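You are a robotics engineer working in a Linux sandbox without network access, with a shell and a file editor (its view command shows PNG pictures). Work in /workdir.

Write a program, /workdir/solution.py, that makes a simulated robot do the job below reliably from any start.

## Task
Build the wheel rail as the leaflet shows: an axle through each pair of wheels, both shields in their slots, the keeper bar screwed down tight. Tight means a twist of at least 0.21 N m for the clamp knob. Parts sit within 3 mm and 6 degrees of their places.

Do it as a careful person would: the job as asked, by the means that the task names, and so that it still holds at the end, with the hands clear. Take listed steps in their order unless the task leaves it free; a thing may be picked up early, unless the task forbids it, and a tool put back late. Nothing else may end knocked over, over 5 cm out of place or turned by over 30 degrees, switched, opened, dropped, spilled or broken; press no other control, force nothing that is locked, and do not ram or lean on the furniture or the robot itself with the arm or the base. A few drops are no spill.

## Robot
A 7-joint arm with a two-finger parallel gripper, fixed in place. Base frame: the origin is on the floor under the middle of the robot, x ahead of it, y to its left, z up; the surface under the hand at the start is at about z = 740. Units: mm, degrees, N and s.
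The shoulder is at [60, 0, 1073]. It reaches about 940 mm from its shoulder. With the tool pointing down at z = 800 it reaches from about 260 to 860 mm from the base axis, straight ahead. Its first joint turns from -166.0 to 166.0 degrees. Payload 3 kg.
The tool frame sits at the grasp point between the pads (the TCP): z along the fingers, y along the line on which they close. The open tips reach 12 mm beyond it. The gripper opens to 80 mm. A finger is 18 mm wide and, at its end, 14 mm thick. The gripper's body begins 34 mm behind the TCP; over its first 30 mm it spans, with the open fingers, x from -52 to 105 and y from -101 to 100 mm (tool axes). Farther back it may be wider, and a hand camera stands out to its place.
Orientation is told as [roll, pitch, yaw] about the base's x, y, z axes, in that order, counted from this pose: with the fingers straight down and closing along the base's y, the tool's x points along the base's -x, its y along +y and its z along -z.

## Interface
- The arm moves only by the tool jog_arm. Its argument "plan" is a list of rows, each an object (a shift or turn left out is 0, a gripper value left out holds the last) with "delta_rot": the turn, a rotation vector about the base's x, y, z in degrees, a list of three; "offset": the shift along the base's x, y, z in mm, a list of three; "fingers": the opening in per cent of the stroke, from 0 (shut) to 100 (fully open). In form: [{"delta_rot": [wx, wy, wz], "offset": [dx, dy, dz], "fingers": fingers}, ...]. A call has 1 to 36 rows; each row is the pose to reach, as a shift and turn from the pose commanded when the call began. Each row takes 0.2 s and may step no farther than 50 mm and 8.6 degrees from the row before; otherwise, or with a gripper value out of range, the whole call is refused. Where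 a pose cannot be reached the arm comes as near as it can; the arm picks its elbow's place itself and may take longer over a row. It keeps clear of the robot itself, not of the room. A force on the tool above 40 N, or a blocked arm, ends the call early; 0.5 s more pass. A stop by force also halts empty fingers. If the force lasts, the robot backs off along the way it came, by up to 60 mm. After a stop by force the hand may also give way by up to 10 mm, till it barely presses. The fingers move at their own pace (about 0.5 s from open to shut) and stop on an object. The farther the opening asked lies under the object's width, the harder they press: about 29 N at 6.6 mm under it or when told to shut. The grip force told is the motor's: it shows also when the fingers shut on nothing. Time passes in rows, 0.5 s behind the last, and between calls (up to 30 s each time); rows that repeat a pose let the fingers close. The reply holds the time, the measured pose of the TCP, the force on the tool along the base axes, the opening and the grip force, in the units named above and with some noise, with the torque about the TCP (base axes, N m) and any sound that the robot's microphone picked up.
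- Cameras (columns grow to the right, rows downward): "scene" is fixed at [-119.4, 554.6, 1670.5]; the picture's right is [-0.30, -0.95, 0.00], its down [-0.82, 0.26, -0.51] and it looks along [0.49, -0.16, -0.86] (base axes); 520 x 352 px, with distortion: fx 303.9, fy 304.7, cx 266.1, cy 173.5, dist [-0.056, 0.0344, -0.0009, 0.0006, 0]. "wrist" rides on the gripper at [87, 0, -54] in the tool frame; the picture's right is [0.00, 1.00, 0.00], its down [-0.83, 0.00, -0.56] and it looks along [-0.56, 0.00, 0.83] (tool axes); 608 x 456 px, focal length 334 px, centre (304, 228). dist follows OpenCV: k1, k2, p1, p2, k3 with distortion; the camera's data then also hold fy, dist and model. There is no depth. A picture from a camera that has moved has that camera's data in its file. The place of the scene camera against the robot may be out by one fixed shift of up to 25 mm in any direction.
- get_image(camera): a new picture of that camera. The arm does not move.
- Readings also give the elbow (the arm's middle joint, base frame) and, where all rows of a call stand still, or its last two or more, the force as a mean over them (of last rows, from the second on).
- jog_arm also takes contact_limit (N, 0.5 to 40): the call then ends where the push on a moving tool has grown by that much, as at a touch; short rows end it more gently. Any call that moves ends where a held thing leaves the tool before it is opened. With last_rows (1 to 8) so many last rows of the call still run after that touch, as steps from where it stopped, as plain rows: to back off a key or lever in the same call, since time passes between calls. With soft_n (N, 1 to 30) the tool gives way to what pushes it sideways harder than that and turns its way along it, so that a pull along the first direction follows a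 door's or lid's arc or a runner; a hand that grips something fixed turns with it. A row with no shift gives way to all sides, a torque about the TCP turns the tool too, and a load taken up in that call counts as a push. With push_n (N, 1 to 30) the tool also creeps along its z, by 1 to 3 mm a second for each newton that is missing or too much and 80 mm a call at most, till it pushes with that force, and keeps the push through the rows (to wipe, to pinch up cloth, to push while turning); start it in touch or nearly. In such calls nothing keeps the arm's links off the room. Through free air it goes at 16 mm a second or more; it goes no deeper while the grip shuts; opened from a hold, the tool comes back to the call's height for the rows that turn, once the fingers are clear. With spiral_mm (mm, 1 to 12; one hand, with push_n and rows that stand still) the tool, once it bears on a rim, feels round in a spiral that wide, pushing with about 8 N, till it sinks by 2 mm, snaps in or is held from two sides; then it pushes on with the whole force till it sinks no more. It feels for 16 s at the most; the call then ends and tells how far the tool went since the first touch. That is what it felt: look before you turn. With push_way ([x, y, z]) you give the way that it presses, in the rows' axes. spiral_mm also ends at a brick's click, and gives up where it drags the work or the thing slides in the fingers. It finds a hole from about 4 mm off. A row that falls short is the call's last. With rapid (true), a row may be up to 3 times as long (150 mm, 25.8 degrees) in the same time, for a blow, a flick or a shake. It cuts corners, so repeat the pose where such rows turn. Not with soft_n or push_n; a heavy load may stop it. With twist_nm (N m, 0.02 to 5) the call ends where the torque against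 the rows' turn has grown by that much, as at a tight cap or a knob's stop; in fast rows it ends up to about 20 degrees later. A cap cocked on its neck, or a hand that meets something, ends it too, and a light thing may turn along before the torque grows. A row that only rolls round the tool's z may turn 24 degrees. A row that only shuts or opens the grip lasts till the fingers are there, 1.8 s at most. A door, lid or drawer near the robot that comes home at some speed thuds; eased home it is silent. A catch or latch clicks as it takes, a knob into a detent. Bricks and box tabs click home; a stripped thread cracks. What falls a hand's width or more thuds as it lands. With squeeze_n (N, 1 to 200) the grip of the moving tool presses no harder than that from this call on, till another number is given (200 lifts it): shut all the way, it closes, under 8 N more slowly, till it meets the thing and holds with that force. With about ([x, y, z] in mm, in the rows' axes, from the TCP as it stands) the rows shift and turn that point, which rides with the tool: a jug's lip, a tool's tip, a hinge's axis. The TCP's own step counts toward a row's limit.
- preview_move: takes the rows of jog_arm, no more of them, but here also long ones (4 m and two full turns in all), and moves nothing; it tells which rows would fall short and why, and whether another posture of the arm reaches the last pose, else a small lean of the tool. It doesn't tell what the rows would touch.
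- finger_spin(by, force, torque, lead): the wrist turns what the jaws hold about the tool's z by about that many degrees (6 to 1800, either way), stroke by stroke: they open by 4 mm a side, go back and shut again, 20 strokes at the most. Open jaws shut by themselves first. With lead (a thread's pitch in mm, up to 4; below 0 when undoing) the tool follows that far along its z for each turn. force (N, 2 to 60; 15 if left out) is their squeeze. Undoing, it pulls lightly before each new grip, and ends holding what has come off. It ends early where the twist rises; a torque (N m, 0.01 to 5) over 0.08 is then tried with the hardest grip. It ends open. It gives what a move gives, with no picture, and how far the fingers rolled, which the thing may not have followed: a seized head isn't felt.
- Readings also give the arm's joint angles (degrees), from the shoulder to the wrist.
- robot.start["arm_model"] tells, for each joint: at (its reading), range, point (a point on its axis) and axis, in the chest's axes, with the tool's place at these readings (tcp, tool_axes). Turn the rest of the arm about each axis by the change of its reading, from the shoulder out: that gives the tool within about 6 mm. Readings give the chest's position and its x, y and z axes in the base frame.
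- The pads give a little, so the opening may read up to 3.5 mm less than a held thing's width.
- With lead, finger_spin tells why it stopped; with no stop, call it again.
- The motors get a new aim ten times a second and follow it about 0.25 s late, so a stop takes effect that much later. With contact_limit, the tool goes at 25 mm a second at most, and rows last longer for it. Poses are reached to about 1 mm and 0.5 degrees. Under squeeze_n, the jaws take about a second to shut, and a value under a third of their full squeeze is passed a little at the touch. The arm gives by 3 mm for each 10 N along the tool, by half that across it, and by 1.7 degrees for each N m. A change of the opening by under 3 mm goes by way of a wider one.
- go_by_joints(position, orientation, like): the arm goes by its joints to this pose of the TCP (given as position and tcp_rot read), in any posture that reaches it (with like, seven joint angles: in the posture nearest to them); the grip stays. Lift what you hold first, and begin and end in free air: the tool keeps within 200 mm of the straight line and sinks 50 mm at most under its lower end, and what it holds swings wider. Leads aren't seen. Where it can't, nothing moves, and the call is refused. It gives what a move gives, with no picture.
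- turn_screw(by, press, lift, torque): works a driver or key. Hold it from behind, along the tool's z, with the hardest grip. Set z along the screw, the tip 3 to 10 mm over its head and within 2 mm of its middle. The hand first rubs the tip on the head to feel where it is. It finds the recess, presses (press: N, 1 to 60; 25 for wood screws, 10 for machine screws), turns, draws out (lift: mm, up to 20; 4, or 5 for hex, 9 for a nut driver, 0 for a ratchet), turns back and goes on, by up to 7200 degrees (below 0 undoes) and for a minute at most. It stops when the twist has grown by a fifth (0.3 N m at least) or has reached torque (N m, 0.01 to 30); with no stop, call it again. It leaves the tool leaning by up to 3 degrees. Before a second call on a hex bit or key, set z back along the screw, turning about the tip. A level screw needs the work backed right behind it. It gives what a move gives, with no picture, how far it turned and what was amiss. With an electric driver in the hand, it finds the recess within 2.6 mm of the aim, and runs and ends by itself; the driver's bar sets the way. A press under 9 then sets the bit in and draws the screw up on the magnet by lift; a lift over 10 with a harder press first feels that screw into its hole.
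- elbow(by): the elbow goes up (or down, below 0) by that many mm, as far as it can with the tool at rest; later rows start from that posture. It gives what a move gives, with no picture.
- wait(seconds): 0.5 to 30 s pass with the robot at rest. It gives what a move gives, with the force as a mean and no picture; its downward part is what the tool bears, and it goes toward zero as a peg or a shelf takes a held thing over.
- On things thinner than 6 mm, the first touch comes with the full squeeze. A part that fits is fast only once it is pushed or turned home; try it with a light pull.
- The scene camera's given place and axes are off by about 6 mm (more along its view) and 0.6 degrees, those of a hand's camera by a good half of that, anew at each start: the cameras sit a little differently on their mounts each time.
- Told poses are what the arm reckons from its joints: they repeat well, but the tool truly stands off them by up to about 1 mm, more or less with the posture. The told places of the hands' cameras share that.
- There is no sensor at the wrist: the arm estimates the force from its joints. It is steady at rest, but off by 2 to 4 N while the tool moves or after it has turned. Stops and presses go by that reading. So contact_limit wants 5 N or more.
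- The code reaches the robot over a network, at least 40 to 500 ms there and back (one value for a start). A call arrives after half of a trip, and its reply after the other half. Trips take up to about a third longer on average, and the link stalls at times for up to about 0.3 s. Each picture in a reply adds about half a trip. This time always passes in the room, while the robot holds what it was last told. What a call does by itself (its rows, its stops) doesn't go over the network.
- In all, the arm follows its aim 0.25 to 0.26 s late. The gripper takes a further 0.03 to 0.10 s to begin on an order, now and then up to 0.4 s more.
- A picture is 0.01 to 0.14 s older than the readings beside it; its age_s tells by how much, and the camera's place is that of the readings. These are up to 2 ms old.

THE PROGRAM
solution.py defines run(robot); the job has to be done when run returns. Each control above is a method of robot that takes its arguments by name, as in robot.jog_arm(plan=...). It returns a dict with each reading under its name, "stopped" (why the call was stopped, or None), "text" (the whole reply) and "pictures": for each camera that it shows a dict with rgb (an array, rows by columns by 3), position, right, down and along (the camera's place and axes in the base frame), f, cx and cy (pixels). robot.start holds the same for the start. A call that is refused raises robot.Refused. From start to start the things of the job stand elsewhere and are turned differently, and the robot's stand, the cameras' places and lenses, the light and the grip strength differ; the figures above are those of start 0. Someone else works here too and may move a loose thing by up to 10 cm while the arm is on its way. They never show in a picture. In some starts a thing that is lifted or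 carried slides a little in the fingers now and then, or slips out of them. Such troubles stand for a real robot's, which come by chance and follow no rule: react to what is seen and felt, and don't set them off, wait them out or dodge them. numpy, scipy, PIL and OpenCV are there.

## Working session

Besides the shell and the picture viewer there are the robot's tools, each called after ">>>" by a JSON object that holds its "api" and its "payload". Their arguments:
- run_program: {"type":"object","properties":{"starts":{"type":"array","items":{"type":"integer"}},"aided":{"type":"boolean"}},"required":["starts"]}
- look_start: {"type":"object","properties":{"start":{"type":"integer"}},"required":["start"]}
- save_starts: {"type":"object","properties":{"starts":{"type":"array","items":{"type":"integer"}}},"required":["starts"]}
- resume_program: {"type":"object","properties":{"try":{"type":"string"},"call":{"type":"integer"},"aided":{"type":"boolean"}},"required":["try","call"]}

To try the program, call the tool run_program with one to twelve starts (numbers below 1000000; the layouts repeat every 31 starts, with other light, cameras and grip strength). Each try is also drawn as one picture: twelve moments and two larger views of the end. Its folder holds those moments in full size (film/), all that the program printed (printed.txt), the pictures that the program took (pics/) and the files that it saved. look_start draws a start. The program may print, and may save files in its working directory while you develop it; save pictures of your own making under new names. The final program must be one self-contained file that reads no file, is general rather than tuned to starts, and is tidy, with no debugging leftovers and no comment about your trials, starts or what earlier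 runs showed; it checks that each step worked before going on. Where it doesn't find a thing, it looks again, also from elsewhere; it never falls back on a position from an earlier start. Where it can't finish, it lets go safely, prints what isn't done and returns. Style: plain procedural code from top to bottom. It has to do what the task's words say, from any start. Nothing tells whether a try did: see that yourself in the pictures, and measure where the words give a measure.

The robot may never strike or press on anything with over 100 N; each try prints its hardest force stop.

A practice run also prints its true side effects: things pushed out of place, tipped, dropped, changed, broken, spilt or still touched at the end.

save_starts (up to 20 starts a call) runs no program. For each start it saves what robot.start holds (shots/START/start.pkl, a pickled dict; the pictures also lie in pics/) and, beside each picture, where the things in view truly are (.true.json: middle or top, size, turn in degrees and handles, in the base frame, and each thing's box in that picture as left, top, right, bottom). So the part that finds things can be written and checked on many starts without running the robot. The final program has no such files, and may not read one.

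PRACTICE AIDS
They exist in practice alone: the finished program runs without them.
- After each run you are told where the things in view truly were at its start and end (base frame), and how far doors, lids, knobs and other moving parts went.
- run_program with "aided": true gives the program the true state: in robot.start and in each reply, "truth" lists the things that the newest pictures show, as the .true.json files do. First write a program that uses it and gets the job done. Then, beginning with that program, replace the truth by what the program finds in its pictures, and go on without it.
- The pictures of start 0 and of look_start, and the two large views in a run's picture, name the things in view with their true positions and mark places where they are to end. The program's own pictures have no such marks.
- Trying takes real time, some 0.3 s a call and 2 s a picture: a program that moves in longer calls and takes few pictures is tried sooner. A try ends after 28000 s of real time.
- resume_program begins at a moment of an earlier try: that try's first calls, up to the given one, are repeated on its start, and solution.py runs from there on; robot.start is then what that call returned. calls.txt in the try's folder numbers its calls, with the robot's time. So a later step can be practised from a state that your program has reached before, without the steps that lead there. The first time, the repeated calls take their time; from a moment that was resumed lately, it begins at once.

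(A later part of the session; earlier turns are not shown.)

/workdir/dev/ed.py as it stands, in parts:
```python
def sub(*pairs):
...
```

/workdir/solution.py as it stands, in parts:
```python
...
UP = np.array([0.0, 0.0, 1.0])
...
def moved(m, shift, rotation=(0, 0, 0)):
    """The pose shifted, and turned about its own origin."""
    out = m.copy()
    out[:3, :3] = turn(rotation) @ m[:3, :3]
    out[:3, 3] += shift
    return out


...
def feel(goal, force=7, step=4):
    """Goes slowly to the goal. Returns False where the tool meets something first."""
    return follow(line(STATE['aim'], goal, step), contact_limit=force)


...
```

```bash
cd /workdir; cat src/d_find.py
```

```text
# ---------------------------------------------------------------- finding everything

# Stops from which to look over the bench: distance, bearing and sideways lean.
SURVEYS = (((450, 0, 0), (630, -32, -12), (630, -12, 0), (630, 12, 0), (630, 34, 12)),
           ((640, 55, 8), (660, 28, 0), (560, 0, 0), (660, -25, 0), (560, -42, -10), (430, -40, -8), (430, 50, 8)))
OUT_OF_SIGHT = pose(z=5000)
YAW_SPANS = {'axle board': 360, 'shield tray': 360, 'knob': 1}
RACKS = {'wheel': ('wheel tray', [pose(*slot) for slot in WHEEL_SLOTS]),
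         'axle': ('axle board', [pose(*slot, yaw=90) for slot in AXLE_SLOTS]),
         'shield': ('shield tray', [pose(*slot) for slot in SHIELD_SLOTS]),
         'keeper': ('shield tray', [pose(0, 65, 5.2)]),
         'knob': ('shield tray', [pose(x, 55, 5.2) for x in (-140, 0, 140)])}


# How far a part may be from its seat, along the seat's axes, and yet be in it or on its way in.
PLAY = {'wheel': (4, 5, 4), 'axle': (60, 3, 3), 'shield': (3, 3, 3), 'keeper': (3, 3, 3), 'knob': (3, 3, 8)}


def begin(robot):
    THINGS.clear()
    note(robot.start)
    wrist, scene = (robot.start['pictures'][name] for name in ('wrist', 'scene'))
    eye = pose(*wrist['position'])
    eye[:3, :3] = camera_axes(wrist)
    mount = inv(TOOL['pose']) @ eye
    spot = np.add(scene['position'], np.multiply(scene['along'], (BENCH_Z - scene['position'][2]) / scene['along'][2]))
    STATE.update({'robot': robot, 'aim': TOOL['pose'], 'told mount': mount, 'mount': mount,
                  'bench': BENCH_Z, 'bench middle': pose(*spot), 'bench length': np.inf,
                  'bearing': heading(spot - SHOULDER), 'mishaps': 0})


def survey(stops):
    views = []
    for radius, bearing, lean in stops:
        tool = tool_pose(radius, STATE['bearing'] + bearing, 1100, 0, lean, 20)
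        if over_bench(tool):
            travel(tool, 80)
            views.append(snap())
            views[-1]['fingers'] += bodies(held())
    return views


def marks_of(thing):
    """The thing's own marks, and some on top of each part that it bears."""
    marks = list(SHAPES[thing['kind']]['marks'])
    for part in THINGS:
        if part['on'] is thing and not part['lost']:
            for colour, points in SHAPES[part['kind']]['marks']:
                top = points[points[:, 2] > points[:, 2].max() - 2]
                marks.append((colour, apply(part['pose'], top[::len(top) // 10 + 1]) - 3 * UP))
    return [(colour, np.c_[points[:, :2], 4 * np.round(points[:, 2] / 4)]) for colour, points in marks]


def locate(thing, views):
    """Looks for a lost thing in the views, where it was last seen and wherever its colours show."""
    kind = thing['kind']
    alike = tuple(BOARD_TOPS) if kind == 'leaflet' else ('leaflet', kind)
    yaws = STATE['bearing'] - 180 + np.arange(0, YAW_SPANS.get(kind, 180), 3)
    height = -SHAPES[kind]['low'][2]
    guesses, fits = [thing['pose']], []
    for score, place in likely_places(marks_of(thing), views, bodies(things(*alike)), STATE['bench'] + height, yaws):
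        if score > 0.5:
            if kind in GRIPS:
                place[2, 3] = floor_under(place) + height
            guesses.append(place)
    thing['lost'] = False
    for thing['pose'] in guesses:
        share = fit(thing, views, level(8, 30 if kind == 'knob' else 4))
        colour = colour_share(thing, views)
        if share > 0.3 and colour > 0.5:
            fits.append((share + colour, thing['pose']))
        log('locate', kind, share, colour, where(thing))  #DEV
    thing.update({'lost': not fits, 'least share': 0.3})
    thing['pose'] = max(fits, key=lambda result: result[0], default=(0, guesses[0]))[1]


def righted(kind, place):
    """Of the poses in which a part fills the same room, the most upright one."""
    up = place[2, :3]
    if kind == 'wheel':
        return place @ pose(pitch=heading(up[[2, 0]]))
    if kind == 'axle':
        return place @ pose(roll=-heading(up[[2, 1]]))
    return place @ pose(roll=180) if kind == 'shield' and up[2] < 0 else place


def any_way(kind, shift):
    """The spread for a part that may lie in any way: so much at each of its ends."""
    half = (SHAPES[kind]['high'] - SHAPES[kind]['low']) / 2
    return np.r_[[shift] * 3, np.degrees(shift / np.sqrt(half @ half - half ** 2)).clip(0, 15)]


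def free_slots(part):
    """The slots of the part's rack that no other part takes up, the nearest first."""
    rack, slots = RACKS[part['kind']]
    others = [inv(where(the(rack))) @ where(other) for other in things(part['kind'])
              if other is not part and known(other)]
    slots = [slot for slot in slots if all(norm((other - slot)[:3, 3]) > 25 for other in others)]
    return sorted(slots, key=lambda slot: distance_out(where(the(rack)) @ slot))


def can_rest(part):
    """Whether the part, where it is taken to be, neither floats nor sticks in something."""
    body = bodies([part])
    gap = lowest_point(body) - STATE['bench']
    return gap > -3 and all_clear(body, [part], -2.5) and (gap < 4 or not all_clear(body, [part], 4))


def sits_in(part, seat, play=3.0):
    """Whether the part's ends and top are within the play of where the seat would have them."""
    size = SHAPES[part['kind']]['high'] * [part['kind'] != 'knob', 0, 1]
    points = grid(both(size[0]), 0, (0, size[2]))
    return any((abs(apply(inv(way) @ where(part), points) - points) < play).all() for way in ways_round(seat))


def locate_fallen(part, views, seats):
    """Looks for a part that may lie in any way, or in one of the seats. Returns whether two views show it."""
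    kind, last = part['kind'], where(part)
    part['lost'] = True
    guesses = [place for score, place in likely_poses(kind, views) if score > 0.35]
    if kind == 'knob':
        middles = [pose(*apply(place, (0, 0, 14))) for place in guesses[:1]]
        guesses += [middle @ pose(roll=roll) @ pose(z=-14) for middle in middles for roll in (0, 180)]
        guesses = [place @ pose(yaw=yaw) for place in guesses for yaw in (0, 20, 40)]
    guesses += [pose(*place[:2, 3], floor_under(place) - SHAPES[kind]['low'][2], heading(place[:3, 0]))
                for place in guesses[:2]]
    part.update({'lost': False, 'on': None})
    fits = []
    for part['pose'] in guesses + seats + [last]:
        for spread in (any_way(kind, 5), (20, 0.1, 0.1, 0.01, 0.01, 0.01), any_way(kind, 2)):
            share = fit(part, views, spread, part['pose'][:3, :3])
        part['pose'] = righted(kind, part['pose'])
        score = share * np.sqrt(colour_share(part, views))
        shown = sorted(len(visible_edges(part, view)[0]) for view in views)[-2]
        seated = any(sits_in(part, seat, PLAY[kind]) for seat in seats)
        if score > 0.45 and shown > 15 and (seated or can_rest(part)):
            fits.append((score, part['pose']))
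        log('fallen', kind, share, colour_share(part, views), shown, seated or can_rest(part), part['pose'])  #DEV
    part.update({'pose': max(fits, key=lambda result: result[0], default=(0, last))[1], 'lost': not fits})
    return known(part)


def seek_near(part, place, seats):
    """Looks round the place for a lost part. Returns the views."""
    rack = the(RACKS[part['kind']][0])
    views = look_around(place)
    for board in filter(known, things(*BOARD_TOPS)):
        if sum(len(visible_edges(board, view)[0]) for view in views) > 500:
            measure(board, views, level(5, 2))
    slots = free_slots(part)
    seats = seats + [where(rack) @ slot for slot in slots]
    if len(views) > 1 and locate_fallen(part, views, seats) and norm((where(part) - place)[:2, 3]) > 60:
        views += look_around(where(part))
        locate_fallen(part, views, seats)
    for slot in slots:
        if known(part) and sits_in(part, where(rack) @ slot, (12, 3, 3)):
            along = (inv(where(rack) @ slot) @ where(part))[0, 3]
            part.update({'on': rack, 'pose': slot @ pose(x=along), 'fallen': False})
    return views


def seek(part, seats):
    """Looks for a part that has fallen or been moved: round its last place, then all over the bench.
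    Returns the views that show it."""
    kind, views, tried = part['kind'], [], []
    lose(part)
    for stops in ((), (), SURVEYS[0], (), (), SURVEYS[1], (), (), ()):
        views += survey(stops)
        for score, place in likely_poses(kind, views, tried) if views else [(1, where(part))]:
            if score > 0.25 and distance_out(place) < 920:
                tried.append(place)
                close = seek_near(part, place, seats)
                if known(part):
                    log('sought', kind, part['fallen'], where(part))  #DEV
                    return close
                views += close
                break
    raise Blocked(f'the {kind} is nowhere to be seen')


def find(needed, views=()):
    """Finds lost things that stand upright, looking from more and more places till the needed ones are known."""
    views, standing = list(views), [thing for thing in THINGS if not thing['on'] and not thing['fallen']]
    for stops in SURVEYS[bool(views):] + ((),):
        for thing in standing:
            if thing['lost'] and views:
                locate(thing, views)
        missing = [thing['kind'] for thing in needed if not known(thing)]
        if not missing:
            return views
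        for thing in standing:
            thing['lost'] |= not views
        views += survey(stops)
    raise Trouble(f'the {missing[0]} is nowhere to be seen')


def map_bench(views):
    """Notes the bench's ends, and bare spots on it, each with the room round it."""
    wood = np.uint8(plan_map(views, [uncovered(view, []) for view in views], 'wood', BENCH_Z) > 0.45)
    cells = grid(CELL_XS, CELL_YS, 0).reshape(*wood.shape, 3)
    top = cells[cv2.morphologyEx(wood, cv2.MORPH_OPEN, np.ones((9, 9))) > 0]
    middle, (length, width), yaw = cv2.minAreaRect(np.float32(top[:, :2]))
    STATE['bench middle'] = pose(*middle, yaw=yaw + 90 * (width > length))
    STATE['bench length'] = max(length, width)
    room = CELL * cv2.distanceTransform(wood, cv2.DIST_L2, 3)
    spots = [(room[i, j], pose(*cells[i, j])) for i, j in 7 * np.argwhere(room[::7, ::7] > 42)]
    STATE['bare spots'] = [(room, spot) for room, spot in spots
                           if 380 < distance_out(spot) < 780 and over_bench(spot @ DOWN, 70)]
    log('bench', STATE['bench middle'], STATE['bench length'], len(STATE['bare spots']))  #DEV


def place_camera(views):
    """Measures the camera's place on the hand by the open fingers' dark pads, which stay put in all views."""
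    views = [dict(view, tool=np.eye(4), fingers=[]) for view in views]
    pads, axes = {'kind': 'open pads', 'pose': np.eye(4), 'on': None}, STATE['mount'][:3, :3]
    steps = [norm(cv2.morphologyEx(view['tones'], cv2.MORPH_GRADIENT, np.ones((3, 3))), axis=2) for view in views]
    steady = np.log(np.percentile(steps, 25, axis=0) + 5)
    light = np.log(np.median([view['rgb'].mean(axis=2) for view in views], axis=0) + 8)
    shifts = grid(np.arange(-13, 13, 0.5), np.arange(-13, 13, 0.5), np.arange(-18, 18)) @ axes.T

    def mean_at(image, points):
        return np.mean([map_coordinates(image, project(views[0], shifts + point)[0].T[::-1], order=0, mode='nearest')
                        for point in points], axis=0)

    metal, rubber = (grid(8.8, np.outer(SIDES, ys).ravel(), (-5, -1, 3, 8)) for ys in ((50.3, 53), (45.5, 48.3)))
    scores = mean_at(steady, visible_edges(pads, views[0])[0][::2]) + mean_at(light, metal) - mean_at(light, rubber)
    pads['pose'] = pose(*shifts[scores.argmax()])
    log('blobs', inv(STATE['told mount']) @ inv(pads['pose']) @ STATE['mount'])  #DEV
    for spread in (1.5, 0.8):
        share = fit(pads, views, np.array([0.5, 0.5, 1, 0.001, 0.001, 0.4]) * spread, axes)
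        STATE['mount'], pads['pose'] = inv(pads['pose']) @ STATE['mount'], np.eye(4)
        log('pads', share, inv(STATE['told mount']) @ STATE['mount'])  #DEV
    if share < 0.25:
        raise Trouble('the camera does not show the fingers')


def aim_camera():
    """Measures the frame from several sides, and with it how the camera is turned on the hand."""
    frame = the('frame')
    views = [look_down_on(frame, 275)]
    fit(frame, views, level(8, 2))
    for x, y, z, yaw, pitch in ((-70, -20, 135, 25, 0), (90, -30, 120, 90, -15), (60, 0, 135, 180, 0)):
        tool = where(frame) @ pose(x, y, z, yaw, pitch) @ DOWN
        if hand_fits(tool, 80, margin=5):
            travel(tool)
            views.append(snap())
    for scale in (1, 0.4):
        share = fit(frame, views, level(3 * scale, scale, 2 * scale, 0.03),
                    mount_spread=np.array([0.2, 0.2, 0.2, 1, 1, 1]) * scale)
        log('calibrate', share, where(frame), inv(STATE['told mount']) @ STATE['mount'])  #DEV
    if share < 0.35:
        raise Trouble('the frame does not show where it was seen')
    STATE['bench'] = where(frame)[2, 3]


def find_everything():
    for kind in ('frame', 'wheel tray', 'axle board', 'shield tray', 'leaflet', 'keeper', 'knob', 'knob'):
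        add_thing(kind, OUT_OF_SIGHT)
    for kind in ('wheel', 'axle', 'shield'):
        for slot in RACKS[kind][1]:
            add_thing(kind, slot, the(RACKS[kind][0]))
    views = survey(SURVEYS[0])
    balance_colours(views)
    place_camera(views)
    map_bench(views)
    views = find(things(*BOARD_TOPS), views)
    aim_camera()
    for thing in THINGS:
        if known(thing) and not thing['on'] and thing['kind'] != 'frame':
            thing['pose'][2, 3] += STATE['bench'] - BENCH_Z
            loose = thing['kind'] in GRIPS
            share = fit(thing, views, level(8, 30 if thing['kind'] == 'knob' else 2, 7 if loose else 0.01))
            log(thing['kind'], share, where(thing))  #DEV


def measure(thing, views, spread):
    """Measures the thing anew; where it doesn't show, it counts as lost."""
    before = where(thing)
    share = fit(thing, views, spread, before[:3, :3])
    log('measure', thing['kind'], share, colour_share(thing, views), inv(before) @ where(thing))  #DEV
    if share < thing['least share'] or colour_share(thing, views) < 0.3:
        set_place(thing, before, thing['on'])
        lose(thing)
        raise Trouble(f"the {thing['kind']} is not where it should be")
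    thing['least share'] = np.clip(0.62 * share, 0.3, 0.45) if thing['kind'] in BOARD_TOPS else 0.3
```

```bash
cd /workdir; head -c 29000 src/e_work.py
```

```text
# ---------------------------------------------------------------- taking and setting down

LEANS = (0, 10, -10, 18, -18, 25, -25, 32, -32)
ROCKS = (0, 2, -2, 4, -4, 8, -8, 13, -13, 19, -19)
KNOB_GRIP_Z = 22
# For each part: the width between the fingers, the tool's pose on it, and how unwelcome that grip is.
# From RELAY on, the part cannot be built in with the grip, only stood up within easy reach;
# from LAY on, it can only be laid down there.
RELAY, LAY = 1000, 2000
GRIPS = {
    'wheel': [(20, pose(z=21), 0)]
    + [(55.5, pose(yaw=90, pitch=lean) @ pose(z=3), RELAY + 2 * abs(lean)) for lean in LEANS + (-40, 55)]
    + [(55.5, pose(yaw=90, pitch=lean) @ pose(z=3), LAY) for lean in (90, -90, 72, -72)],
    'axle': [(7.3, pose(x, pitch=lean), (RELAY + abs(x)) * bool(x or lean))
             for lean in LEANS[:5] for x in (0, 14, -14)],
    'shield': [(3.5, pose(z=20), 0), (3.5, pose(z=27), 100)],
    'keeper': [(16, pose(z=35), 0), (16, pose(z=42), 200)],
    'knob': [(25, pose(z=17, pitch=lean) @ pose(z=KNOB_GRIP_Z - 17), 0) for lean in LEANS]
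    + [(25, pose(side * short, 0, KNOB_GRIP_Z, pitch=side * 36), short) for short in (8, 13) for side in SIDES]
    + [(25, pose(z=17, pitch=55) @ pose(z=5), RELAY), (25, pose(z=17, pitch=145) @ pose(z=5), LAY)],
}
# How the hand may swing with a grip, and how unwelcome that is: about a round part's axis, or so that
# the part rocks into line.
SWINGS = {
    'wheel': [(pose(pitch=spin), 0) for spin in (8, -8, *range(0, 360, 15))],
    'axle': [(pose(roll=lean), 0) for lean in LEANS],
    'shield': [(pose(roll=rock), 10 * abs(rock)) for rock in ROCKS[:5]],
    'keeper': [(pose(z=25, roll=rock) @ pose(z=-25), 10 * abs(rock)) for rock in ROCKS],
    'knob': [(pose(z=17 + abs(rock) / 9, yaw=yaw, roll=rock) @ pose(z=-17), 10 * np.hypot(yaw, rock))
             for rock in (0, 7, -7, 13, -13, 19, -19) for yaw in (0, 15, -15)],
}


def ways_round(place, step=180):
    return [place @ pose(yaw=yaw) for yaw in range(0, 360, step)]


def lean_of(tool):
    return tilt(tool @ DOWN)


def best_grip(part, lying, most=np.inf):
    """The handiest grip on the part, as it lies, that the arm reaches and the hand has room for; else None."""
    kind, choices = part['kind'], []
    ways = ways_round(lying, 60 if kind == 'knob' else 180)
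    for (width, on_part, dislike), (swing, effort), way in product(GRIPS[kind], SWINGS[kind], ways):
        tool = way @ swing @ on_part @ DOWN
        if dislike < most and lean_of(tool) < 53:
            roll = wrap(heading(-tool[:3, 0]) - heading(tool[:3, 3] - SHOULDER) - 50)
            choices.append((dislike + effort + lean_of(tool) + abs(roll) / 50, width, tool, way @ swing))
    floor = floor_under(lying)
    for cost, width, tool, place in sorted(choices, key=lambda choice: choice[0]):
        for room in (14, 7) if within_reach(tool) else ():
            lift = max(0, floor + 0.8 - lowest_point(finger_bodies(tool, width + room)))
            low = moved(tool, UP * lift)
            above = low @ pose(z=-42 if width > 50 else -22)
            if lift < 10 and all(hand_fits(step, width + room, [part])
                                 for step in [low, above] + line(above, raised(above), 40)):
                return {'tool': low, 'above': above, 'place': place, 'width': width, 'opening': width + room,
                        'final': cost < RELAY and not (kind == 'axle' and part['fallen'])}
    return None


def plan_grip(part):
    grip = best_grip(part, where(part))
    if grip is None:
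        raise Blocked(f"the hand cannot get at the {part['kind']}")
    return grip


def measure_lying(part, views):
    """Measures a part that is to be taken, and first the rack that it lies in."""
    spread = {'knob': (8, 8, 8, 1, 1, 30), 'keeper': (8, 8, 6, 2, 2, 1.5)}.get(part['kind'], level(4, 2, 0.3))
    if part['on']:
        measure(part['on'], views, level(6, 2))
    elif len(views) == 1:
        spread = level(8, spread[5], 6 * (part['kind'] == 'keeper') + 0.01)
    measure(part, views, any_way(part['kind'], 4) if part['fallen'] else spread)


def take(part, views):
    """Measures the part and grips it. Returns whether the grip will do to build it in."""
    kind = part['kind']
    if kind in ('shield', 'keeper', 'knob'):
        views = views + [look_down_on(part)]
        measure_lying(part, views)
    grip = plan_grip(part)
    travel(raised(grip['above']), 80 if kind == 'axle' else grip['opening'])
    measure_lying(part, views + [snap()])
    grip = plan_grip(part)
    if norm(turn_between(STATE['aim'], grip['above'])) > 7:
        travel(raised(grip['above']))
    path = line(STATE['aim'], grip['above'], 30) + [grip['above']]
    follow(path, [grip['opening']] * len(path))
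    if not feel(grip['tool'], 9) and height_over(grip['tool']) > 2:
        move(grip['above'])
        lose(part)
        raise Trouble(f'the fingers met something on the way to the {kind}')
    off = apply(inv(TOOL['pose']), grip['tool'][:3, 3])
    if grip['width'] > 50:
        set_fingers(0, squeeze_n=7)
    set_fingers(0, squeeze_n=200)
    log('gripped', kind, STATE['opening'], off, tool_numbers(grip['tool']), grip['final'])  #DEV
    if abs(STATE['opening'] - grip['width']) > 2:
        set_fingers(grip['opening'])
        lose(part)
        raise Trouble(f'the fingers did not get the {kind}')
    part.update({'on': TOOL, 'pose': pose(off[0], 0, off[2]) @ inv(grip['tool']) @ grip['place'],
                 'width': STATE['opening'], 'fallen': False})
    if kind == 'axle':
        fit(part, [snap()], (6, 0.3, 0.3, 0.001, 0.3, 0.3), TOOL['pose'][:3, :3])
        log('axle at', part['pose'])  #DEV
    move(moved(STATE['aim'], UP * 20), 10)
    return grip['final']


def holding(part, place):
    """The tool's pose with which the held part is at that place."""
    return place @ inv(part['pose'])


def best_way_round(part, place, roll):
    """Of the two equal poses at a place, the one that suits the wrist best; None if there is no room."""
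    if not all_clear([(SHAPES[part['kind']], place)], [thing for thing in THINGS if not thing['fallen']], 0):
        return None
    places = [p for p in ways_round(place) if hand_fits(moved(holding(part, p), UP * 4), part['width'] + 5)]
    return min(places, key=lambda p: abs(tool_numbers(holding(part, p))[3] - roll), default=None)


def measure_held(part, view):
    """Measures how the part sits in the fingers, where it may have slid."""
    spread = {'wheel': (0.1, 0.5, 3, 0.3, 6, 0.3) if part['width'] > 50 else (6, 0.5, 4, 0.3, 0.001, 0.3),
              'axle': (0.1, 0.5, 1.5, 0.001, 2, 0.3), 'keeper': (0.01, 0.5, 3, 0.1, 3, 0.2),
              'knob': (0.05, 0.3, 2, 0.1, 0.1, 0.5)}[part['kind']]
    axes = where(part if part['kind'] == 'knob' else TOOL)[:3, :3]
    gripped, fits = part['pose'], []
    for slide in (0, 3, 6, 9, 12):
        part['pose'] = moved(gripped, -slide * TOOL['pose'][2, :3])
        fits.append((fit(part, [view], spread, axes) - 0.05 * (slide > 0), part['pose']))
    share, part['pose'] = max(fits, key=lambda result: result[0])
    log('held', part['kind'], share, (part['pose'] - gripped)[:3, 3], turn_between(gripped, part['pose']), np.array([f[0] for f in fits]))  #DEV
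    if share < 0.3:
        part['pose'] = gripped
    return share >= 0.3


def bring_over(part, support, seat, roll=90):
    """Carries the part over a seat, measures it and the support, and returns the tool's goal."""
    place = best_way_round(part, where(support) @ seat, roll)
    if place is None:
        raise Trouble(f"the hand has no room to put the {part['kind']} in")
    seat = inv(where(support)) @ place
    travel(raised(holding(part, place)))
    view = snap()
    if part['kind'] != 'shield' and not measure_held(part, view) and support is the('frame'):
        raise Trouble(f"the {part['kind']} sits askew in the fingers")
    measure(support, [view], level(5, 2))
    return holding(part, where(support) @ seat)


def height_over(goal):
    return (TOOL['pose'] - goal)[2, 3]


def feel_for_rim(goal, rim):
    """Rests the held shield beside its slots, which levels it in the fingers, and returns the
    height over the goal at which it does rest there."""
    beside = goal @ pose(y=5 * np.sign((goal - where(the('frame')))[:3, 3] @ goal[:3, 1]))
    move(moved(beside, UP * (rim + 14)))
    if feel(moved(beside, UP * (rim - 12)), step=2):
        raise Trouble('the shield does not meet the posts')
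    log('rim', height_over(goal) - rim)  #DEV
    rim = height_over(goal)
    move(moved(beside, UP * (rim + 3)))
    return rim


def lower_into(goal, rim, depth, stir=0.0):
    """Lowers the held part to the tool's goal, through an opening whose rim it meets so far above that.
    Where it stops short, it circles under a light push, ever wider. Returns whether it got in so deep."""
    move(moved(goal, UP * (rim + 3)))
    log('entry', inv(goal) @ TOOL['pose'])  #DEV
    for radius in (stir, 1.2, 2, 3):
        if radius:
            top = min(height_over(goal), rim + 0.5)
            follow([moved(goal, radius * min(1, 0.4 + t) * turn(UP * 1440 * t)[:, 0] + UP * (top - 0.5 - 3.5 * t))
                    for t in np.linspace(0, 1, 25)], contact_limit=14)
        feel(moved(goal, -UP))
        log('lowered', radius, height_over(goal))  #DEV
        if height_over(goal) < max(rim - depth, 1.5):
            return True
    return False


def let_go(part, on, room=5):
    set_place(part, where(part), on)
    follow([raised(STATE['aim'], TOOL['pose'][2, 3])] * 3, [None, None, part['width'] + room])


def set_in_rack(part):
    """Puts the held part into the nearest free slot of its rack. Returns whether one took it."""
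    kind, roll = part['kind'], tool_numbers(TOOL['pose'])[3]
    rack = the(RACKS[kind][0])
    for slot in free_slots(part):
        place = best_way_round(part, where(rack) @ slot, roll)
        if place is not None and lean_of(holding(part, place)) < 38:
            goal = bring_over(part, rack, slot, roll)
            rim = feel_for_rim(goal, 16) if kind == 'shield' else 9 if kind == 'wheel' else 5
            if lower_into(goal, rim, {'wheel': 6, 'shield': 12}.get(kind, 2), 1.8 * (kind == 'shield')):
                let_go(part, rack, 10)
                part['pose'] = slot
                return True
    return False


def resting_places(part):
    """Places on the bench for the held part: standing, or else lying where it can be had to be stood up."""
    shape, roll = SHAPES[part['kind']], tool_numbers(TOOL['pose'])[3]
    spots = sorted(STATE['bare spots'], key=lambda spot: norm((spot[1] - TOOL['pose'])[:2, 3]) / 20 - min(spot[0], 90))
    for lie, (_, spot) in product((pose(), pose(roll=90), pose(pitch=90)), spots[:40]):
        for yaw in range(0, 360, 20):
            place = spot @ pose(z=STATE['bench'] - lowest_point([(shape, lie)]), yaw=yaw) @ lie
            place = best_way_round(part, place, roll)
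            if place is not None and lean_of(holding(part, place)) < 60 and all_clear([(shape, place)], [part], 25):
                if tilt(lie) == 0 or best_grip(part, place, LAY):
                    yield place
                break


def set_on_bench(part):
    """Sets the held part on a bare spot of the bench. Returns whether there was one."""
    place = next(resting_places(part), None)
    if place is None:
        return False
    travel(raised(holding(part, place)))
    measure_held(part, snap())
    move(moved(holding(part, place), UP * 30))
    feel(moved(holding(part, place), -UP * 4))
    let_go(part, None, 10)
    lose(part)
    return True


def set_down(part):
    if not (set_in_rack(part) or part['kind'] != 'shield' and set_on_bench(part)):
        raise Trouble(f"there is no place to set the {part['kind']} down")


# ---------------------------------------------------------------- wheels, shields and keeper

def leave_in_frame(part, room=5):
    part['placed'] = True
    let_go(part, the('frame'), room)


def put_wheel(wheel, seat):
    if not lower_into(bring_over(wheel, the('frame'), seat @ pose(z=1.5)), 33, 24):
        raise Trouble('the wheel does not go into its cradle')
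    leave_in_frame(wheel)


def put_shield(shield, seat):
    """The ribs stop the fingers, so the shield slides the last bit by itself."""
    goal = bring_over(shield, the('frame'), seat @ pose(z=8.5))
    if not lower_into(goal, feel_for_rim(goal, 19.9), 17, stir=1.8):
        raise Trouble('the shield does not go into its slots')
    leave_in_frame(shield)


def put_keeper(keeper, seat):
    """The wheels stop the fingers, so the keeper slides the last bit by itself."""
    if not lower_into(bring_over(keeper, the('frame'), seat @ pose(z=8)), 7.3, 4, stir=1.5):
        raise Trouble('the keeper does not go over the studs')
    leave_in_frame(keeper, 3.5)


def check_seated(part, seat):
    """Looks whether the part sits in its seat; if not, it is to be taken again."""
    kind = part['kind']
    if kind == 'wheel' and norm((STATE['aim'] - where(part))[:2, 3]) < 10:
        move(raised(STATE['aim']))
        view = snap()
    else:
        view = look_down_on(the('frame'), 275)
    part['pose'] = seat
    measure(the('frame'), [view], level(5, 2))
    measure(part, [view], level(4, 2, 4) if kind == 'wheel' else (2, 2, 4, 0.5, 1, 0.5))
    if not sits_in(part, where(the('frame')) @ seat, PLAY[kind]):
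        lose(part)
        raise Trouble(f'the {kind} is not in its seat')
    part['pose'] = seat


# ---------------------------------------------------------------- axles

NUDGES = ((0, 0), (0, -1), (1.2, 0), (-1.2, 0), (0, 1), (2.4, -0.5), (-2.4, -0.5), (0, -2), (0, 2))
RIB_STOP = 50


def plan_axle(axle, seat):
    """Where the axle starts, in the frame's axes: from either side, its tail lifted if need be."""
    frame = where(the('frame'))
    for lift, home in product((0, 3, 5), ways_round(seat)):
        start = home @ pose(x=34, pitch=-lift) @ pose(x=46)
        place = best_way_round(axle, frame @ start, 0)
        if place is not None and all_clear([(SHAPES['axle'], place)], things('frame', 'wheel', 'axle'), 1):
            return inv(frame) @ place, lift
    raise Trouble('there is no room beside the frame to push the axle in')


def axle_home(axle, seat):
    """The axle's seat, with its x towards the side that the axle comes from."""
    return max(ways_round(where(the('frame')) @ seat), key=lambda home: (inv(home) @ where(axle))[0, 3])


def slide_axle(axle, home, lift=0):
    """Slides the held axle in till the fingers are at the rib, shifting it a little where it catches.
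    Returns whether it went in."""
    start = STATE['aim']
    flat = moved(start, 0, home[:3, 1] * lift)
    on_axle = apply(flat, axle['pose'][:3, 3] * [0, 1, 1])
    end = moved(flat, apply(home, (RIB_STOP, 0, 0)) - on_axle)
    for aside, up in NUDGES:
        nudge = home[:3, 1] * aside + UP * up
        if lift:
            feel(moved(start, nudge - home[:3, 0] * 12), 12)
        feel(moved(end, nudge), 12)
        short = (TOOL['pose'] - end)[:3, 3] @ home[:3, 0]
        log('axle in', aside, up, short)  #DEV
        if short < 3:
            return True
        move(start if lift else moved(end, home[:3, 0] * (short + 5)), 5)
    return False


def put_axle(axle, seat):
    gripped, (start, lift) = axle['pose'], plan_axle(axle, seat)
    goal = bring_over(axle, the('frame'), start, 0)
    if not sits_in(axle, TOOL['pose'] @ gripped, 2):
        raise Trouble('the axle has slid in the fingers')
    move(moved(goal, UP * 13))
    feel(goal)
    if not slide_axle(axle, axle_home(axle, seat), lift):
        move(goal, 5)
        raise Trouble('the axle does not go into the first wheel')
    leave_in_frame(axle, 8)


def push_axle_home(axle, seat):
    """Takes the axle by its tail to lead it through the second wheel, then pushes on its end."""
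    home = axle_home(axle, seat)
    facing = min(ways_round(home), key=lambda way: abs(tool_numbers(way @ DOWN)[3] - tool_numbers(STATE['aim'])[3]))

    def at(distance, up=0):
        return moved(facing @ DOWN, home[:3, 0] * distance + UP * up)

    def out(place):
        return (inv(home) @ place)[0, 3]

    tail = out(where(axle)) + 46
    approach(at(max(tail - 14, RIB_STOP)), 15)
    if tail > 70:
        set_fingers(0)
        if abs(STATE['opening'] - axle['width']) > 2:
            lose(axle)
            raise Trouble("the fingers did not get the axle's tail")
        axle['on'], axle['pose'] = TOOL, inv(at(tail - 14)) @ home @ pose(x=tail - 46)
        if not slide_axle(axle, home):
            axle['placed'] = False
            move(at(113), 5)
            raise Trouble('the axle does not go into the second wheel')
        let_go(axle, the('frame'), 8)
    move(at(out(where(axle)) + 60))
    set_fingers(0)
    feel(at(54.8, 2), 15)
    short = out(TOOL['pose']) - 54.8
    log('axle home', short)  #DEV
    set_place(axle, home @ pose(x=short), the('frame'))
    move(at(59 + short, 2))
    if short > 1.5:
        raise Trouble('the axle does not go home')


# ---------------------------------------------------------------- knobs

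THREAD_PITCH = 1.0
THREAD_LENGTH = 6.1


def put_knob(knob, seat):
    if not lower_into(bring_over(knob, the('frame'), seat @ pose(z=THREAD_LENGTH, yaw=30), 120), 5.2, 2.7):
        raise Trouble('the knob does not go onto its stud')
    place = STATE['aim'] @ knob['pose']
    follow([holding(knob, place @ pose(yaw=-angle)) for angle in np.linspace(7.5, 60, 8)])
    knob['strokes'] = 1
    leave_in_frame(knob, 12)


def tighten_knob(knob, seat):
    """Turns the knob home in sixths of a turn, as wider strokes would meet the keeper's leg.
    It is tight when it stands against the full grip, so that its lobes force the jaws apart."""
    tools = [place @ DOWN for place in ways_round(where(the('frame')) @ seat @ pose(z=KNOB_GRIP_Z, yaw=30))]
    start = min(tools, key=lambda tool: abs(tool_numbers(tool)[3] - 120))

    def at(*angles):
        gap = max(0, THREAD_LENGTH - THREAD_PITCH * knob['strokes'] / 6)
        return [moved(start, UP * gap, -UP * angle) for angle in angles]

    new_grip, openings = (60, 60, 40, 20, 0, 0, 0), [None] + [37] * 5 + [0]
    approach(at(60)[0], 37)
    if 'FAST' in globals(): return  #DEV
    while knob['strokes'] + 3 <= 6 * (THREAD_LENGTH - 0.8) / THREAD_PITCH:
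        knob['strokes'] += 3
        follow(3 * at(*new_grip, 20, 40, 60), 3 * (openings + [0] * 3))
        log('spun', knob['strokes'], STATE['opening'])  #DEV
        if abs(STATE['opening'] - knob['width']) > 1.2:
            break
    tight = False
    while not tight and knob['strokes'] < 70 and STATE['opening'] > 20:
        knob['strokes'] += 1
        follow(at(*new_grip), openings)
        for angle in (20, 40, 60):
            before = STATE['opening']
            follow(at(angle - 13, angle - 6, angle))
            log('turned', knob['strokes'], angle, STATE['opening'], STATE['reply']['torque'][2])  #DEV
            tight = STATE['opening'] > max(before + 0.4, knob['width'] + 1.2)
            if tight:
                break
    let_go(knob, the('frame'), 12)
    log('released', STATE['reply']['torque'][2])  #DEV
    knob['pose'] = seat
    view = look_down_on(knob, 200)
    measure(the('frame'), [view], level(5, 2))
    measure(knob, [view], level(1.5, 30, 7))
    if not tight:
        knob.update({'strokes': 40, 'placed': (knob['pose'] - seat)[2, 3] < THREAD_LENGTH - 1})
        raise Trouble('the knob does not get tight')


# ---------------------------------------------------------------- the job

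STEPS = ([('wheel', pose(x, y, 43.3), put_wheel, check_seated) for x in STATIONS for y in (19.8, -19.8)]
         + [('axle', pose(x, 0, 44.4, yaw=-90), put_axle, push_axle_home) for x in STATIONS]
         + [('shield', pose(0, y, 35), put_shield, check_seated) for y in (50.55, -50.55)]
         + [('keeper', pose(z=28.7), put_keeper, check_seated)]
         + [('knob', pose(x, 0, 33.2), put_knob, tighten_knob) for x in both(STUD_X)])


def do_step(robot, kind, seat, put, finish):
    """Builds one part in, going on after any trouble from the state that it left. Returns whether it is in."""
    frame, rack = the('frame'), the(RACKS[kind][0])
    parts = sorted((thing for thing in things(kind) if not thing['placed']),
                   key=lambda thing: (not known(thing), distance_out(where(thing))))
    for attempt in range(12):
        part = parts[0]
        try:
            find([frame, rack])
            if held() and (kind == 'axle' or attempt % 2 == 0):
                set_down(part)
            views = seek(part, [where(frame) @ seat]) if part['lost'] or part['fallen'] else []
            if views and sits_in(part, where(frame) @ seat, PLAY[kind]):
                set_place(part, where(part), frame)
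                part.update({'placed': True, 'fallen': False})
            if not part['placed']:
                if not held() and not take(part, views):
                    set_down(part)
                    continue
                put(part, seat)
            finish(part, seat)
            return True
        except (Trouble, robot.Refused) as trouble:
            print(f'Trouble: {trouble}.')
            log('TROUBLE', trouble, TOOL['pose'], STATE['opening']); snap()  #DEV
            if isinstance(trouble, Blocked) and not held() and not part['placed']:
                parts.remove(part)
            if not parts or STATE['mishaps'] > 5:
                break
    return False


def clear_hand(robot):
    """Sets down what the hand may hold, and lifts it clear of the work."""
    for part in held():
        try:
            set_down(part)
        except (Trouble, robot.Refused):
            set_place(part, where(part), None)
            feel(moved(STATE['aim'], UP * (STATE['bench'] - STATE['aim'][2, 3])))
            set_fingers(part['width'] + 10)
    move(raised(STATE['aim'], 960))


def run(robot):
    done = 0
    try:
        if 'RESUME' in globals(): done = resume(robot)  #DEV
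        begin(robot)
        find_everything()
        while done < len(STEPS) and do_step(robot, *STEPS[done]):
            done += 1
            log('==== DONE', done, STEPS[done - 1][0])  #DEV
        clear_hand(robot)
    except (Trouble, robot.Refused) as trouble:
        print(f'Trouble: {trouble}.')
    missing = [step[0] for step in STEPS[done:]]
    print('Not built in: ' + ', '.join(missing) if missing else 'The wheel rail is built.')
```

```bash
cd /workdir; cat src/z_dev.py dev/build.py dev/ev.sh dev/ed.py; python - <<'E'
exec(open('dev/ed.py').read())
sub("        feel(moved(goal, -UP))\n","        feel(moved(goal, -UP), step=2 if rim < 10 else 4)\n")
E
python dev/build.py final; awk 'length>120{print FILENAME": "FNR": "length}' solution.py; wc -l solution.py; python dev/build.py; nproc; df -h . | tail -1
```

```text
import pickle as _pk, time as _tm
_N = [0]
def _f(a):
    if isinstance(a, np.ndarray):
        if a.shape == (4, 4): a = np.r_[a[:3, 3], Rotation.from_matrix(a[:3, :3]).as_euler('xyz', degrees=True)]
        return '[' + ' '.join('%.2f' % x if abs(x) < 10 else '%.1f' % x for x in a) + ']'
    return '%.2f' % a if isinstance(a, (float, np.floating)) else str(a)
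def log(*a):
    s = '%.0f ' % STATE['reply']['clock'] + ' '.join(map(_f, a))
    open('log.txt', 'a').write(s + '\n')
def trace(n, options, miss, miss_turn):
    r = STATE['reply']
    extra = [l for l in r['text'].split('\n') if l.split(':')[0] not in ('clock','position','tcp_rot','ft_force','torque','opening','grip_force','joint angles','elbow','chest position','chest axes',"joints allow a turn about the tool's z of") and 'mean f' not in l]
    log('    .', n, options or '', TOOL['pose'][:3, 3], miss, miss_turn, r['ft_force'], r['torque'][2], r['opening'], r['grip_force'], [int(q) for q in r['joint angles']], extra or '')
def keep(tool):
    _N[0] += 1
    log('  pic', _N[0])
    _pk.dump({'tool': tool, 'opening': STATE['opening'], 'state': {k: v for k, v in STATE.items() if k not in ('robot', 'reply', 'views')}, 'things': THINGS, 'TOOL': TOOL}, open('v%03d.pkl' % _N[0], 'wb'))
def resume(robot):
    import base64
    d = _pk.loads(base64.b64decode(RESUME))
    STATE.update(d['state']); THINGS[:] = d['things']; STATE['robot'] = robot
    for t in THINGS:
        if t['on'] and t['on']['id'] == -1: t['on'] = TOOL
    note(robot.jog_arm(plan=[{}]))
    for t in THINGS: t.setdefault('placed', t.get('done', False)); t.setdefault('least share', 0.3)
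    globals().update(begin=lambda r: 0, find_everything=lambda: 0)
    return globals().get('DONE', sum(t['placed'] for t in THINGS))
import glob,sys,re
final='final' in sys.argv
s=''.join(open(f).read() for f in sorted(glob.glob('/workdir/src/*.py')) if not(final and 'z_dev' in f))
if final: s=''.join(l for l in s.splitlines(True) if '#DEV' not in l)
for a in sys.argv[1:]:
    if a.endswith('.py'): s+=open(a).read()
open('/workdir/solution.py','w').write(s);compile(s,'s','exec');print(len(s.splitlines()))
grep "sought\|TROUBLE\|gripped\|====\|INJ\|leant" $1/log.txt | cut -c1-${2:-120}
def sub(*pairs):
    import glob
    for a,b in zip(pairs[::2],pairs[1::2]):
        key=a[0] if isinstance(a,tuple) else a
        hits=[f for f in sorted(glob.glob('/workdir/src/*.py')) for _ in range(open(f).read().count(key))]
        if len(hits)!=1: print('!! SKIPPED',len(hits),key[:70]);continue
        s=open(hits[0]).read()
        if isinstance(a,tuple):
            i=s.index(a[0]);j=s.index(a[1],i+1) if a[1] else len(s);s=s[:i]+b+s[j:]
        else: s=s.replace(a,b)
        open(hits[0],'w').write(s)
1618
1618 solution.py
1674
2
/dev/vda        252G  3.8G   78G   5% /
```

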